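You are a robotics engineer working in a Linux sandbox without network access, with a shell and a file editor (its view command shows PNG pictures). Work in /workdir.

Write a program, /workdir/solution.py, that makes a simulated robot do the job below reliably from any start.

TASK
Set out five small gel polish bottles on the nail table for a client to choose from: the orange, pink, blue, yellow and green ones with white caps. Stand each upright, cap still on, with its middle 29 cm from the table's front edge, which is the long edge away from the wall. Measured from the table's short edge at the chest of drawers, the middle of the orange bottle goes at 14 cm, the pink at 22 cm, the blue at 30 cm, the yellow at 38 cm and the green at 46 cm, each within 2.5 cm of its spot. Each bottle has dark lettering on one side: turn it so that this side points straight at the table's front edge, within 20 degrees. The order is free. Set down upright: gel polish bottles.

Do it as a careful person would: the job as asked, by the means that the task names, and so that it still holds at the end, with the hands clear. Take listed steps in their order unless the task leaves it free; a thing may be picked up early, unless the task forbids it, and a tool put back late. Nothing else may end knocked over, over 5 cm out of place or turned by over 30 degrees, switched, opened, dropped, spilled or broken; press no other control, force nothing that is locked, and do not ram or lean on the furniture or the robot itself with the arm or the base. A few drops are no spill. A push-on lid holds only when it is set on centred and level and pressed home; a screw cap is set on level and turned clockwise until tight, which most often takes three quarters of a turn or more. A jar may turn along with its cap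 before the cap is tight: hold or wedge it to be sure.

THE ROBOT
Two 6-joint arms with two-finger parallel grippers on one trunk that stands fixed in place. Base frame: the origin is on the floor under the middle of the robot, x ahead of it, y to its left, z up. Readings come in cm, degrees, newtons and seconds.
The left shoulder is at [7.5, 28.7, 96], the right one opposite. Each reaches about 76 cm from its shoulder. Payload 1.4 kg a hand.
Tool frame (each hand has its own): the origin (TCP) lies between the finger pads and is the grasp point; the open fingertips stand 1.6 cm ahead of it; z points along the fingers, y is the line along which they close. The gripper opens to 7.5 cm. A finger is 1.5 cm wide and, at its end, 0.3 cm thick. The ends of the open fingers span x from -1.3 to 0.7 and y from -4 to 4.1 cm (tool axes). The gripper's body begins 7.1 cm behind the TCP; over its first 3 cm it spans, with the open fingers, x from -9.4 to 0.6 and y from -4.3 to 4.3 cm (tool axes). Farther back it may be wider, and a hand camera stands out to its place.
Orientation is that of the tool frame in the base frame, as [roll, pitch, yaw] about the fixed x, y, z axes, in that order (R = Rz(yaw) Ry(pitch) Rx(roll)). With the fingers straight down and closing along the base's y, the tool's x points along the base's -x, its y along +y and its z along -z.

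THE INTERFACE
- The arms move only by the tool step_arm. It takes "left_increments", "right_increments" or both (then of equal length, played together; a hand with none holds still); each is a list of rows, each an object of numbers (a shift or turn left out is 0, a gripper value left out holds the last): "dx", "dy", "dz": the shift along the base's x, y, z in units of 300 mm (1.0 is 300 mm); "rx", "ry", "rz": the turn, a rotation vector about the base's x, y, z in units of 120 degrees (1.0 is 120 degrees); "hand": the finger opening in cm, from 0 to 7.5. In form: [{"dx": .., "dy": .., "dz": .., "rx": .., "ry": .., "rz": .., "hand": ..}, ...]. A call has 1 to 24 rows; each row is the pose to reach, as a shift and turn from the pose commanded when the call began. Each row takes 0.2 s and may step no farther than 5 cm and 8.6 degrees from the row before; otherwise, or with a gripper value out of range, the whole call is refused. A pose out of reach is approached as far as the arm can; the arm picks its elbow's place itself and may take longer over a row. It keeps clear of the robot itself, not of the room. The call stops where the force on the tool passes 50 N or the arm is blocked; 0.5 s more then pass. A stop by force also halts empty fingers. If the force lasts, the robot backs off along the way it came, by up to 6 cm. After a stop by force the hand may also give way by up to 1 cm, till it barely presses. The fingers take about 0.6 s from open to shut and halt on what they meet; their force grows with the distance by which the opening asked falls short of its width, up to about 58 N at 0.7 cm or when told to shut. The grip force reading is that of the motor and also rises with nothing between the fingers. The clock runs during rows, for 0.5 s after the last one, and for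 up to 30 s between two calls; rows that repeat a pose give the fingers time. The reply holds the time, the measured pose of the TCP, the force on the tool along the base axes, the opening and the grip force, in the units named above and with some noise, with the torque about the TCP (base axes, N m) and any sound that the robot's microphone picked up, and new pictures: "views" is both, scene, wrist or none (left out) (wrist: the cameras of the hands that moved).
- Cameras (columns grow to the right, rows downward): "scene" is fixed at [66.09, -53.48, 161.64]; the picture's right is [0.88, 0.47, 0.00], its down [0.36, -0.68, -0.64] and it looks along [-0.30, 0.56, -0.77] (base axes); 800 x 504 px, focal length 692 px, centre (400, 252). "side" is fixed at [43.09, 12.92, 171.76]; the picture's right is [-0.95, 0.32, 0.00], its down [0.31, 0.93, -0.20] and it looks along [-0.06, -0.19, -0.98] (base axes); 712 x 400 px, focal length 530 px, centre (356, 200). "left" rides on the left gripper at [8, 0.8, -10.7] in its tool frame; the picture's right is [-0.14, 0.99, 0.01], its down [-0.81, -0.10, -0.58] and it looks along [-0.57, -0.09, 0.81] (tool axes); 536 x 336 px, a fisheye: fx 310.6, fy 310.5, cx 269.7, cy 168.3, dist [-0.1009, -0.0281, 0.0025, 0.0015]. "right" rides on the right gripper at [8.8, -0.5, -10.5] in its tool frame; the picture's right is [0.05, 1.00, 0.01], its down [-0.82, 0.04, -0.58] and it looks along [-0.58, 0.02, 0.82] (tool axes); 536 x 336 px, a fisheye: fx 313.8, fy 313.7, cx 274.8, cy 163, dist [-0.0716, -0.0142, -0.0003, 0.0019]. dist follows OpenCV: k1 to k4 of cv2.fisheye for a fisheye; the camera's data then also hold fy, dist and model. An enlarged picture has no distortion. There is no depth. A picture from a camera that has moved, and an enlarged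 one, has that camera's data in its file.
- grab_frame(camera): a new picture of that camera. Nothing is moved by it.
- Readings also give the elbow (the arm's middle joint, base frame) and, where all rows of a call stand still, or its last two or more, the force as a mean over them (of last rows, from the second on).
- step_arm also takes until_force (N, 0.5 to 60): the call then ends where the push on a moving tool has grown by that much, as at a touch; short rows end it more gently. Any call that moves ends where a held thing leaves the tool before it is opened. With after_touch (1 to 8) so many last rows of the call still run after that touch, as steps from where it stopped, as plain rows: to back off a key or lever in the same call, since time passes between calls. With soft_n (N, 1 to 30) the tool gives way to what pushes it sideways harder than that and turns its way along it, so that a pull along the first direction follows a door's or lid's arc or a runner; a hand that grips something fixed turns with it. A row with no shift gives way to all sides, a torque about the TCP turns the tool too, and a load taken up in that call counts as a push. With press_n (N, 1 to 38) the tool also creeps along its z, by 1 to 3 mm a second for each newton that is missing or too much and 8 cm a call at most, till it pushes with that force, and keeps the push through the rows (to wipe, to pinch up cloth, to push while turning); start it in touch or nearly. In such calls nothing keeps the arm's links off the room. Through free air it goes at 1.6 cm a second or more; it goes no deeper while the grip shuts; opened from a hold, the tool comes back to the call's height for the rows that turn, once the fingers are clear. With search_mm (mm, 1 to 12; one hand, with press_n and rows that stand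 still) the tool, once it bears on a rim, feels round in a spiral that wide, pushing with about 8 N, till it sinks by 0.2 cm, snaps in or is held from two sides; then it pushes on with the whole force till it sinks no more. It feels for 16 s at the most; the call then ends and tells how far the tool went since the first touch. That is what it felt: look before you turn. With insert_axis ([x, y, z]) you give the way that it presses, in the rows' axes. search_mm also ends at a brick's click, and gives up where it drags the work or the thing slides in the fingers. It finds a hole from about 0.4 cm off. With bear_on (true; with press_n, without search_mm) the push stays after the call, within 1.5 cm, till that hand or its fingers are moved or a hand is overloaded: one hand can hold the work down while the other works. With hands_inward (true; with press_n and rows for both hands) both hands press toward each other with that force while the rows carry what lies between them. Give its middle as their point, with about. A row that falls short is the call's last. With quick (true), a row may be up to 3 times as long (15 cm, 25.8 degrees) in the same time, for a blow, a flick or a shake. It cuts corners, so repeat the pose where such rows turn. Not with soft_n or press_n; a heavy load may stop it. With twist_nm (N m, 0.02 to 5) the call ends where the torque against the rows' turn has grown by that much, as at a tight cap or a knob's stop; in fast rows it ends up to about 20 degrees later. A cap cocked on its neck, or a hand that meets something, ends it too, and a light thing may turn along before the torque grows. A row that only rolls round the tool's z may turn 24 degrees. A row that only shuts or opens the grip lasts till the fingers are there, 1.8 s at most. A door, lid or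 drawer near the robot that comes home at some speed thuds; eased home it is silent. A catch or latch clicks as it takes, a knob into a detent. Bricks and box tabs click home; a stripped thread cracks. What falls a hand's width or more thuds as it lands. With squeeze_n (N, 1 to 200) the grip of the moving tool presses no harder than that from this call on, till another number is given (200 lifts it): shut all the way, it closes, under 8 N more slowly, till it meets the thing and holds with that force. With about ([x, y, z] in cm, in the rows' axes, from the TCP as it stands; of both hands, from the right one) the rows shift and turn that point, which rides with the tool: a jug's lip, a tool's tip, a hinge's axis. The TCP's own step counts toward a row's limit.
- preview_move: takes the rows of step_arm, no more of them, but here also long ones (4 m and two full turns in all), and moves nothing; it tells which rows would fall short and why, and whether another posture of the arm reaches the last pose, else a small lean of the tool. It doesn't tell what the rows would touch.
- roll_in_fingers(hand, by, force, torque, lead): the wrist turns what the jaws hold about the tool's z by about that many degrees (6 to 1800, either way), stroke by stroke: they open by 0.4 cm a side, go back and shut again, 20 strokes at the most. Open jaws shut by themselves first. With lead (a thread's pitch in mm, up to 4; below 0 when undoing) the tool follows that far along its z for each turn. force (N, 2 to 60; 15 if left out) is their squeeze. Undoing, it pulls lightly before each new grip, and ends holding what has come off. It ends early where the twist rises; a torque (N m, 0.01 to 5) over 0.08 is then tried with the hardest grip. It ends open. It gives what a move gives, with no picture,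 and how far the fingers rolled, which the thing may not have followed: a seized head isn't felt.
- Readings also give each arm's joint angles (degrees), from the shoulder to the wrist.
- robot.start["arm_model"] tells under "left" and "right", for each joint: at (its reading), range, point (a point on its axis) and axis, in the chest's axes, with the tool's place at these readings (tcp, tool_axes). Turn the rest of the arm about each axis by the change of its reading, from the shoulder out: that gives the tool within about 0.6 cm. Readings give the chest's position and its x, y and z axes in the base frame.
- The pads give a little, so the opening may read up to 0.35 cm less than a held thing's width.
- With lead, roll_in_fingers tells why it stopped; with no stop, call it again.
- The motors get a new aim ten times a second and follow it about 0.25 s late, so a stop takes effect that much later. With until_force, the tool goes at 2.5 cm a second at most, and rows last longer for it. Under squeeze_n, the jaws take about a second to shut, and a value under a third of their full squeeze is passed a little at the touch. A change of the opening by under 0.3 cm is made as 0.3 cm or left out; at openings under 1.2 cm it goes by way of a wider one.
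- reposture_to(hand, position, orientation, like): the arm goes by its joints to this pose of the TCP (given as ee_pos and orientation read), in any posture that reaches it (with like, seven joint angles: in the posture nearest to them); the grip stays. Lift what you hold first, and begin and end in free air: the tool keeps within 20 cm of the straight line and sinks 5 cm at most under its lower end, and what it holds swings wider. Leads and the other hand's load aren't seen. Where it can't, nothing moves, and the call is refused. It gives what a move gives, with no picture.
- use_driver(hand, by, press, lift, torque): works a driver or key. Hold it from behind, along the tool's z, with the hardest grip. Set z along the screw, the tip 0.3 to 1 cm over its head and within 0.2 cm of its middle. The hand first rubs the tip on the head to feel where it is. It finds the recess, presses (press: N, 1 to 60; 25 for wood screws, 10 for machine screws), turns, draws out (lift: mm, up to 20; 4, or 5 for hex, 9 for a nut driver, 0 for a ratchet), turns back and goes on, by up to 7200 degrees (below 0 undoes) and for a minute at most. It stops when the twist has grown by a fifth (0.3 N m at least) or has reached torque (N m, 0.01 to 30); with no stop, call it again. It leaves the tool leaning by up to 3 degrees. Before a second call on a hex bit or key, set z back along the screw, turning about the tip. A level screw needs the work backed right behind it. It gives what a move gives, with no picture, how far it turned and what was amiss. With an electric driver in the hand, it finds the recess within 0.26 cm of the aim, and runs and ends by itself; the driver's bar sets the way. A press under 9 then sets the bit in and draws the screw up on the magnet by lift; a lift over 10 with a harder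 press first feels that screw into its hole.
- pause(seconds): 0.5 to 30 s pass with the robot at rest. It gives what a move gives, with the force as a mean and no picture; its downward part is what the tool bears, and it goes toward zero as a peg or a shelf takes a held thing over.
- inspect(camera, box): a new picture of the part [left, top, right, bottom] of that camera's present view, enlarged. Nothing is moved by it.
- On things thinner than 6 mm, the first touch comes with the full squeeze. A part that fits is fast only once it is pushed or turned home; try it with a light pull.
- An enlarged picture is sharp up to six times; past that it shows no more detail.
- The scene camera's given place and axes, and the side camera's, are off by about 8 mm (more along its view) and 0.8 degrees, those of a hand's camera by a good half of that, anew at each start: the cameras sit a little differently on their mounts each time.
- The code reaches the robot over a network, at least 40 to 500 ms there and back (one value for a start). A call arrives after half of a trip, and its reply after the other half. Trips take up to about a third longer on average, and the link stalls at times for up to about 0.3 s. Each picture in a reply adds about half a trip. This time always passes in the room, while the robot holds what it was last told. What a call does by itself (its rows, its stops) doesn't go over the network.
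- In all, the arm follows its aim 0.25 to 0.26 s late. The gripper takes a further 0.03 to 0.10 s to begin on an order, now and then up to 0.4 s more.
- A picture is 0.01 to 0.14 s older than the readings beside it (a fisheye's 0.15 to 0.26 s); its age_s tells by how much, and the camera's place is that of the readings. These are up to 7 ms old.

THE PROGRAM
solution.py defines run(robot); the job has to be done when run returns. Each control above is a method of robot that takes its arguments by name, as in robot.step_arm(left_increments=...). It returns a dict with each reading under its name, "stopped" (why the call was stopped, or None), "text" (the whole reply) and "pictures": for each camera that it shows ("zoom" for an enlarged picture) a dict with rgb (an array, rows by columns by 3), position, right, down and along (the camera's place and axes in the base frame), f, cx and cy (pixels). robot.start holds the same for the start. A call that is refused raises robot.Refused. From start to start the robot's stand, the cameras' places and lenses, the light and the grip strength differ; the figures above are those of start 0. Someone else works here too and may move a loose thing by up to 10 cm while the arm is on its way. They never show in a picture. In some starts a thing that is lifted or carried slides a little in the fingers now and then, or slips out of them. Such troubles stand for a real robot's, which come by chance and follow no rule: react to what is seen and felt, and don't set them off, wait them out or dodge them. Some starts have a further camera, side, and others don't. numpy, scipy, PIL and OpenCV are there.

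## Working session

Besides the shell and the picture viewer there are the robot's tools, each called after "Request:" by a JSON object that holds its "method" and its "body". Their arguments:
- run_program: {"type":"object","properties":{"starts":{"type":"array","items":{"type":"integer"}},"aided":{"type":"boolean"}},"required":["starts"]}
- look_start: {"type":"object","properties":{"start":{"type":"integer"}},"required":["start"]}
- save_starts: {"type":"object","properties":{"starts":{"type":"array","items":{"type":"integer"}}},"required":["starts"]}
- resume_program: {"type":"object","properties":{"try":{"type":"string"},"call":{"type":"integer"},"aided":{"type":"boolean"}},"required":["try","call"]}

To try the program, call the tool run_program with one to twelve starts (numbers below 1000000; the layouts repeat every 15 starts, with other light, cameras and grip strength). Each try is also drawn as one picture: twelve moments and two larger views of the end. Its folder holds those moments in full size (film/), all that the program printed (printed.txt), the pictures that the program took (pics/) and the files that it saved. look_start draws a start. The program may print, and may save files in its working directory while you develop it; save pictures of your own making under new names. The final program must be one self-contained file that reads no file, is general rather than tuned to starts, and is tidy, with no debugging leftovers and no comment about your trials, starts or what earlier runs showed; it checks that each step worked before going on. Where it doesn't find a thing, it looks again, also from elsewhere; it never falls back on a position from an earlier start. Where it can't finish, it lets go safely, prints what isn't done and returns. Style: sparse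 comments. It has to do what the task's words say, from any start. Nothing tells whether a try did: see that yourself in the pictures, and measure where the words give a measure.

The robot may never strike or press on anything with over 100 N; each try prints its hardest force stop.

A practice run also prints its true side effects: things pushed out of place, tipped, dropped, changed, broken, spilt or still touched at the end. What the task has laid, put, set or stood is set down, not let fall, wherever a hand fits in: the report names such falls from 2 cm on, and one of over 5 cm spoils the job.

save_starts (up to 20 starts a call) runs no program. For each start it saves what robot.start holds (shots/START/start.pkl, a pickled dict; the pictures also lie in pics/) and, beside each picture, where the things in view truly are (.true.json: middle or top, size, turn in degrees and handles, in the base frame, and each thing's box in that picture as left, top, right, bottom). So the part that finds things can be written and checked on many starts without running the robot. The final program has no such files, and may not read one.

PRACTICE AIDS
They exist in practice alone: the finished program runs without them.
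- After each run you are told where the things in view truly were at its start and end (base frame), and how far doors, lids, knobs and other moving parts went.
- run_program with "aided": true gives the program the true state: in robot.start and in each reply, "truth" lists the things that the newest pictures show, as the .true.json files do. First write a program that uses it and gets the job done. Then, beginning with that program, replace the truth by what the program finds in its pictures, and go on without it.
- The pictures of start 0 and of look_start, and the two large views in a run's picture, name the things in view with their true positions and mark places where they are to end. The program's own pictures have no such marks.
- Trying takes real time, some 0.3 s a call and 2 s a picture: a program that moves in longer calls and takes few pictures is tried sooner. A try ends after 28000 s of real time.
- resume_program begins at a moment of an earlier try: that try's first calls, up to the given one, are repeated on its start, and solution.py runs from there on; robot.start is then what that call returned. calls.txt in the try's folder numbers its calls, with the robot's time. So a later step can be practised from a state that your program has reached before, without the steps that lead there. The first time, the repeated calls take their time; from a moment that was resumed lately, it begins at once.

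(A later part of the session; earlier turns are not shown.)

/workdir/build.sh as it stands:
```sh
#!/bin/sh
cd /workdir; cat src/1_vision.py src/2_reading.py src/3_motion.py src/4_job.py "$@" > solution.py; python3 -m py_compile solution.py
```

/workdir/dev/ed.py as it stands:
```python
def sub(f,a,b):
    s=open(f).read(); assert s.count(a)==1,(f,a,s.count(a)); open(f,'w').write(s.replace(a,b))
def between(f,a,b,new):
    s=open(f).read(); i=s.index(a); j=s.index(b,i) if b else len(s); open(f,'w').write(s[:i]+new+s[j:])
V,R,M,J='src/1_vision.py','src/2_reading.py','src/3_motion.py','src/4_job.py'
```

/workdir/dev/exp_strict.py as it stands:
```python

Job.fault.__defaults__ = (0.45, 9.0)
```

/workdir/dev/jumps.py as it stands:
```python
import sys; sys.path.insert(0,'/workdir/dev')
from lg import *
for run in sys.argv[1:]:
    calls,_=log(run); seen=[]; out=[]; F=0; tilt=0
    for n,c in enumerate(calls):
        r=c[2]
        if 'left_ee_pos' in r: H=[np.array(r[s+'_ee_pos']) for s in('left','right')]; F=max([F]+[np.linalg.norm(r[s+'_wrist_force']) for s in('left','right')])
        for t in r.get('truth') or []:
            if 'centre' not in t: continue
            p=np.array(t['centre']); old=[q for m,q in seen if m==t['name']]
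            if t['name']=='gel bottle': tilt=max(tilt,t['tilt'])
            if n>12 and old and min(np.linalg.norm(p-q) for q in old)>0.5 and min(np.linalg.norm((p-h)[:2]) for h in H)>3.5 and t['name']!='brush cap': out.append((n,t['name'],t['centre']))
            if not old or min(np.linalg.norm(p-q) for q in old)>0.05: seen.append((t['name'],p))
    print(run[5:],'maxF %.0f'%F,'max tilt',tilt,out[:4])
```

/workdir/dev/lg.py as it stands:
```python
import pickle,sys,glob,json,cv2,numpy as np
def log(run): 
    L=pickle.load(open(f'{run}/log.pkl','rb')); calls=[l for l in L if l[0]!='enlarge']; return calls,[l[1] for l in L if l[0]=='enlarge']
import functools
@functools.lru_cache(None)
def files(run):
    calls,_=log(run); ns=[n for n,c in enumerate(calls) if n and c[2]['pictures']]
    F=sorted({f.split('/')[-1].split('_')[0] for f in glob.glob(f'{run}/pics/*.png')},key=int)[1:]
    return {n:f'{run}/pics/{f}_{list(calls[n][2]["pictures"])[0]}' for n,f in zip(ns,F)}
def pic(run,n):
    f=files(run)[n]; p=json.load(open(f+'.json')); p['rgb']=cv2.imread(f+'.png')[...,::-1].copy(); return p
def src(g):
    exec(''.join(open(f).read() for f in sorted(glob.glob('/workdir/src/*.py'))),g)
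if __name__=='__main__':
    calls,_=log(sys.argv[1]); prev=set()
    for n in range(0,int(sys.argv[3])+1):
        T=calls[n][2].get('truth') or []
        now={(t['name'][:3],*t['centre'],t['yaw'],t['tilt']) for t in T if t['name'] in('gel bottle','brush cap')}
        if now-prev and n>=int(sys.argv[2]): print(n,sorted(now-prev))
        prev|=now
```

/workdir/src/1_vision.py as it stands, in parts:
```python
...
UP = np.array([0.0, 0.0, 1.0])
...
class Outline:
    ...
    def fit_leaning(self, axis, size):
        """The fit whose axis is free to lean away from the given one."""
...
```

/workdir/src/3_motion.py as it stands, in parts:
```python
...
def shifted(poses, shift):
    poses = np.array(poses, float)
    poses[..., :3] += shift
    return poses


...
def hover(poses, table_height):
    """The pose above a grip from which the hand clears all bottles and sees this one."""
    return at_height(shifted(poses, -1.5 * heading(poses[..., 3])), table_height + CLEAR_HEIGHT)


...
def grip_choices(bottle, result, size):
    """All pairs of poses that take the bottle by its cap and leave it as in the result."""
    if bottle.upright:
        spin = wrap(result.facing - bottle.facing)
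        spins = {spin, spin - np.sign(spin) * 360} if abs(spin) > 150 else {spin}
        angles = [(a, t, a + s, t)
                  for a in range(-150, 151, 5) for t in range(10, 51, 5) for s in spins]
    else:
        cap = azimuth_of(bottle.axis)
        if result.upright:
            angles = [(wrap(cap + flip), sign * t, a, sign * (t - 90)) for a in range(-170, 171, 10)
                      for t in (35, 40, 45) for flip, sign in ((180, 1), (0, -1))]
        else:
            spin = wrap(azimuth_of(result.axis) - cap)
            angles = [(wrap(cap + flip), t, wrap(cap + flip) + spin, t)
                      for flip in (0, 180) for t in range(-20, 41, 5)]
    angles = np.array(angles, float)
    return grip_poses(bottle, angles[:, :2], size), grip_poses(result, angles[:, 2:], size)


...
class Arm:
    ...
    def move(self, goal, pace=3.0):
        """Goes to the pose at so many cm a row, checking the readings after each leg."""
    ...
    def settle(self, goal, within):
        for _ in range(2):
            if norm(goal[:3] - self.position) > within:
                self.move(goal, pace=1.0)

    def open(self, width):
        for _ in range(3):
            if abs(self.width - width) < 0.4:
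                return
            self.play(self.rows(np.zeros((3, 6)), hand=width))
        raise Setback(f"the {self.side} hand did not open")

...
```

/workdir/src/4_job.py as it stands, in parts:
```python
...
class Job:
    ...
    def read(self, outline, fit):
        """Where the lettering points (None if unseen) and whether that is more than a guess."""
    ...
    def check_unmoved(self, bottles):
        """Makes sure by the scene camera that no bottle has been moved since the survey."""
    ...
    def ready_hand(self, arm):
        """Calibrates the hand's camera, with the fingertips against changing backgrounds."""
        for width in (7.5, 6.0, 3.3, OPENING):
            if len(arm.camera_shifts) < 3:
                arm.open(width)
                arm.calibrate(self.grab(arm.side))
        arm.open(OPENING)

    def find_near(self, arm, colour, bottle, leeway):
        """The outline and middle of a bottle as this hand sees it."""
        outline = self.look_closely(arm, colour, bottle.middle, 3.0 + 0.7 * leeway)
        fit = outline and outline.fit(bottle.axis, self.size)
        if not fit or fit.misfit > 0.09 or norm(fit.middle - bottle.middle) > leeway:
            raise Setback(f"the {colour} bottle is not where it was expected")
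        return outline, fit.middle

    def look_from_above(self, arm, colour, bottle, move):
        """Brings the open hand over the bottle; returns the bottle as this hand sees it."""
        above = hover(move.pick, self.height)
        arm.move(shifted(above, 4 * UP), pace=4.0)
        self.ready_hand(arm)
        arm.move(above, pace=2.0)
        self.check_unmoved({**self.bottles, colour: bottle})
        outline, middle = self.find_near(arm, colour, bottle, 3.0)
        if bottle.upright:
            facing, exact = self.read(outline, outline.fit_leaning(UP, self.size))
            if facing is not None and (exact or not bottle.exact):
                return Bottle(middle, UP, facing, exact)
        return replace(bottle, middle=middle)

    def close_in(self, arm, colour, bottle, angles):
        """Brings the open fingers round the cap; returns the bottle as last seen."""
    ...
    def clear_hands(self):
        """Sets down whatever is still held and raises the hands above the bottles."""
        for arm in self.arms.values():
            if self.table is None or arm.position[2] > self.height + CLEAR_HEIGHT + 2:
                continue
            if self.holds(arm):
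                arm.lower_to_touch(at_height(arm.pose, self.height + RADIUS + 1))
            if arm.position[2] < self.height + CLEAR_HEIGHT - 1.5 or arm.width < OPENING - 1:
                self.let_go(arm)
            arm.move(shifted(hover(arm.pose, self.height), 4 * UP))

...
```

```bash
cd /workdir && python3 - <<'E'
exec(open('dev/ed.py').read())
between(J,"    def look_from_above(","        if bottle.upright:\n            facing, exact = self.read(outline, outline.fit_leaning(UP",'''    def look_from_above(self, arm, colour, bottle, move):
        """Brings the open hand over the bottle; returns the bottle as this hand sees it.

        The arm's readings may be off by some centimetres, so it lines up from higher above.
        """
        above = hover(move.pick, self.height)
        arm.move(shifted(above, 4.5 * UP), pace=4.0)
        self.ready_hand(arm)
        _, middle = self.find_near(arm, colour, bottle, 5.0)
        self.check_unmoved({**self.bottles, colour: bottle})
        above = shifted(above, middle - bottle.middle)
        arm.move(above, pace=1.5)
        arm.settle(above, 0.7)
        outline, middle = self.find_near(arm, colour, replace(bottle, middle=middle), 2.0)
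''')
sub(J,"arm.move(shifted(hover(arm.pose, self.height), 4 * UP))","arm.move(shifted(hover(arm.pose, self.height), 4.5 * UP))")
E
./build.sh dev/shim.py dev/exp_strict.py; grep -B12 -A3 'slid in' runs/024_start213/trace.txt | cut -c1-150
```

```text
@236 enlarge: right orange [57.12 -6.73 79.16] off [-0.01 -0.01  0.14] misfit 0.035 1.00 (0.0s)
   #238 290.1 r d [0. 0. 0.] [56.63, -6.82, 83.54] [179.9, 30.2, -175.0] F [-2.2, -1.4, 0.2] 1.65 16.0 
@239 enlarge: right orange [57.12 -6.6  79.16] off [0.   0.14 0.01] misfit 0.034 1.00 (0.0s)
@239 read_lettering: -177 58 rel -4 (0.0s)
@239 in_hand: [1.74 0.17 4.08] [-0.52 -0.04 -0.85] (0.0s)
   #240 291.8 r d [0.   0.   1.12] [56.39, -6.93, 83.97] [-179.8, 29.4, -174.8] F [-1.5, -1.7, -2.7] 1.65 15.8 
   #241 293.1 r d [0.24 0.11 0.69] [56.53, -6.77, 84.49] [-179.7, 29.7, -174.7] F [-0.7, -0.4, -2.9] 1.65 16.1 
   #242 294.4 r d [-0.11 -0.37 -0.43] [56.49, -6.94, 84.23] [-179.9, 30.2, -174.9] F [6.9, 4.2, -1.1] 1.65 15.6 
   #243 295.7 r d [-0.28 -0.53  0.43] [56.21, -7.3, 84.9] [179.8, 30.4, -175.2] F [10.7, 6.4, -1.0] 1.5 15.3 
@244 enlarge: right orange [56.92 -6.97 79.16] off [ 0.16  0.1  -1.34] misfit 0.033 1.00 (0.0s)
@244 read_lettering: -176 58 rel -4 (0.0s)
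@244 in_hand: [2.24 0.24 5.36] [-0.54 -0.03 -0.84] (0.0s)
The orange bottle slid in the fingers and is set down.
   #245 297.4 r d [-0.12 -0.16 -0.35] [56.26, -7.36, 84.85] [179.6, 30.8, -175.3] F [6.2, 4.1, 0.2] 1.5 17.3 
   #246 298.8 r d [-0.15 -0.12 -0.35] [56.17, -7.44, 84.79] [179.6, 30.8, -175.4] F [-1.4, -0.3, -0.7] 1.5 17.7 
   #247 300.3 r d [0. 0. 0.] [56.08, -7.48, 84.8] [179.7, 30.5, -175.3] F [-2.7, -1.4, -1.4] 4.58 0.1 
```

Request:
{"method": "run_program", "body": {"starts": [213], "aided": true}}

```text
start 213: the program ran to its end; ended at 440 s after 370 calls; force stops 0; side effects: none; picture: runs/025_start213/film.png
truly, at the start (base frame, cm): gel bottle middle [44.4, -8.3, 78.6], turned -27.0 degrees; nail table top [69.8, 53.3, 76.3], turned -87.0 degrees; gel bottle middle [42.0, -0.5, 78.6], turned -157.0 degrees; gel bottle middle [43.5, 7.6, 78.6], turned -142.0 degrees; gel bottle middle [41.0, 15.5, 78.6], turned -137.0 degrees; gel bottle middle [42.5, 23.6, 78.6], turned -37.0 degrees; brush cap middle [41.0, 15.5, 80.1], turned -137.0 degrees; brush cap middle [42.5, 23.6, 80.1], turned -37.0 degrees; brush cap middle [43.5, 7.6, 80.1], turned -142.0 degrees; brush cap middle [42.0, -0.5, 80.1], turned -157.0 degrees; brush cap middle [42.9, 34.7, 80.1], turned 93.0 degrees; gel bottle middle [42.9, 34.7, 78.6], turned 93.0 degrees; brush cap middle [44.4, -8.3, 80.1], turned -27.0 degrees; worn emery board middle [61.7, 29.6, 76.5], turned 1.0 degrees; thirty second key middle [69.0, 16.7, 85.0], slid to -0.0 (shut 0.0, open 0.2); sixty second key middle [69.2, 12.7, 85.0], slid to -0.0 (shut 0.0, open 0.2)
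truly, at the end (base frame, cm): gel bottle middle [56.4, -8.8, 78.6], turned -87.0 degrees; nail table top [69.8, 53.3, 76.3], turned -87.0 degrees; gel bottle middle [56.2, -0.8, 78.6], turned -88.0 degrees; gel bottle middle [55.7, 7.1, 78.6], turned -86.0 degrees; gel bottle middle [55.1, 15.1, 78.6], turned -86.0 degrees; gel bottle middle [54.6, 23.1, 78.6], turned -86.0 degrees; brush cap middle [42.9, 34.7, 80.1], turned 93.0 degrees; gel bottle middle [42.9, 34.7, 78.6], turned 93.0 degrees; brush cap middle [54.6, 23.1, 80.1], turned -86.0 degrees; brush cap middle [55.1, 15.1, 80.1], turned -86.0 degrees; brush cap middle [55.7, 7.1, 80.1], turned -86.0 degrees; brush cap middle [56.4, -8.8, 80.1], turned -87.0 degrees; worn emery board middle [61.7, 29.6, 76.5], turned 1.0 degrees; wax picker pencil middle [62.0, 32.5, 76.7], turned 4.0 degrees; brush cap middle [56.2, -0.8, 80.1], turned -88.0 degrees
truly, parts that move: thirty second key slides from 0 (shut) to 2 (open) mm: -0 at the start, -0 to -0 on the way, -0 at the end; sixty second key slides from 0 (shut) to 2 (open) mm: -0 at the start, -0 to -0 on the way, -0 at the end; tweezer arm turns from 0 (shut) to 3 (open) degrees: -0 at the start, -0 to -0 on the way, -0 at the end; ninety second key slides from 0 (shut) to 2 (open) mm: -0 at the start, -0 to -0 on the way, -0 at the end; curing lamp drawer slides from 0 (shut) to 100 (open) mm: 0 at the start, 0 to 0 on the way, 0 at the end
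All five bottles stand on their spots with the lettering to the front.
```

```bash
cd /workdir; python3 dev/ev.py runs/025_*; python3 dev/jumps.py runs/025_*; grep -A9 -E 'choose: \S+ right' runs/025_start213/trace.txt | cut -c1-130 | tail -20
```

```text
025_start213 t 438.6 moves 10 k 1.000 ['size 1.021'] -0.0,-0.2/0 0.3,-0.2/-1 0.2,-0.3/1 0.1,-0.2/1 0.1,-0.2/1
025_start213 maxF 12 max tilt 5 []
   #302 363.1 r d [ 27.77  25.61 -11.78] [54.76, -1.27, 91.81] [178.7, 40.1, 179.7] F [-7.9, -7.0, -2.2] 4.62 0.1 
@303 enlarge: right pink [57.21  0.91 79.34] off [0.16 2.21 1.5 ] misfit 0.043 1.00 (0.0s)
   #305 365.4 r d [ 0.56  2.18 -3.47] [55.19, 0.57, 88.26] [-179.4, 39.3, -179.4] F [-5.3, -5.2, -0.1] 4.62 0.1 
@306 enlarge: right pink [56.8  0.8 79.4] off [-0.4  -0.11  0.06] misfit 0.045 1.00 (0.0s)
@306 read_lettering: -174 48 rel 4 (0.0s)
   #307 367.7 r d [ 1.23  0.23 -4.64] [56.41, 1.14, 83.67] [-180.0, 40.0, 179.9] F [-2.9, -2.2, 1.2] 4.62 0.0 
   #308 369.0 r d [ 0.01 -0.34 -0.05] [56.45, 0.9, 82.99] [-179.8, 40.1, -179.9] F [1.3, 2.3, -0.1] 4.62 0.0 
   #309 370.3 r d [-0.03 -0.1   0.63] [56.34, 0.72, 82.99] [-179.4, 39.7, -179.7] F [3.8, 3.8, -1.4] 4.62 0.0 
@310 enlarge: right pink [56.53  0.27 79.52] off [-0.27 -0.53  0.13] misfit 0.044 1.00 (0.0s)
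--
@333 choose: pink right [56.72 -1.32 82.12  0.   40.  ] [56.22 -0.89 82.12 -0.23 40.  ] [-0. -0.  0.] 0.6 (0.1s)
   #334 400.6 r d [ 27.88  25.42 -11.67] [55.17, -1.45, 91.85] [179.0, 40.3, 179.9] F [-5.7, -4.5, -2.1] 4.62 0.2 
@335 enlarge: right pink [57.24  0.9  79.29] off [0.14 2.22 1.39] misfit 0.043 1.00 (0.0s)
   #337 402.9 r d [ 0.19  2.35 -3.56] [55.14, 0.84, 88.21] [-179.7, 39.6, -179.6] F [-6.3, -4.9, -0.4] 4.62 0.0 
@338 enlarge: right pink [56.77  0.77 79.44] off [-0.47 -0.13  0.15] misfit 0.046 1.00 (0.0s)
@338 read_lettering: -177 48 rel 2 (0.0s)
   #339 405.2 r d [ 1.25 -0.07 -4.55] [56.22, 1.27, 84.12] [-180.0, 40.3, 179.8] F [-1.4, -2.3, 0.3] 4.62 0.1 
   #340 406.5 r d [ 0.17 -0.5  -0.46] [56.48, 0.63, 83.31] [-179.9, 40.3, 179.6] F [2.0, 2.3, 1.0] 4.62 0.1 
   #341 407.8 r d [-0.09  0.14  0.35] [56.44, 0.72, 83.29] [179.9, 40.0, 180.0] F [-1.1, -0.1, -0.7] 4.62 0.0 
@342 enlarge: right pink [56.45  0.29 79.53] off [-0.32 -0.48  0.09] misfit 0.043 1.00 (0.0s)
```

```bash
cd /workdir && rm -rf dev/src_v4 && cp -r src dev/src_v4 && ./build.sh dev/shim.py
```

```text
(no output)
```

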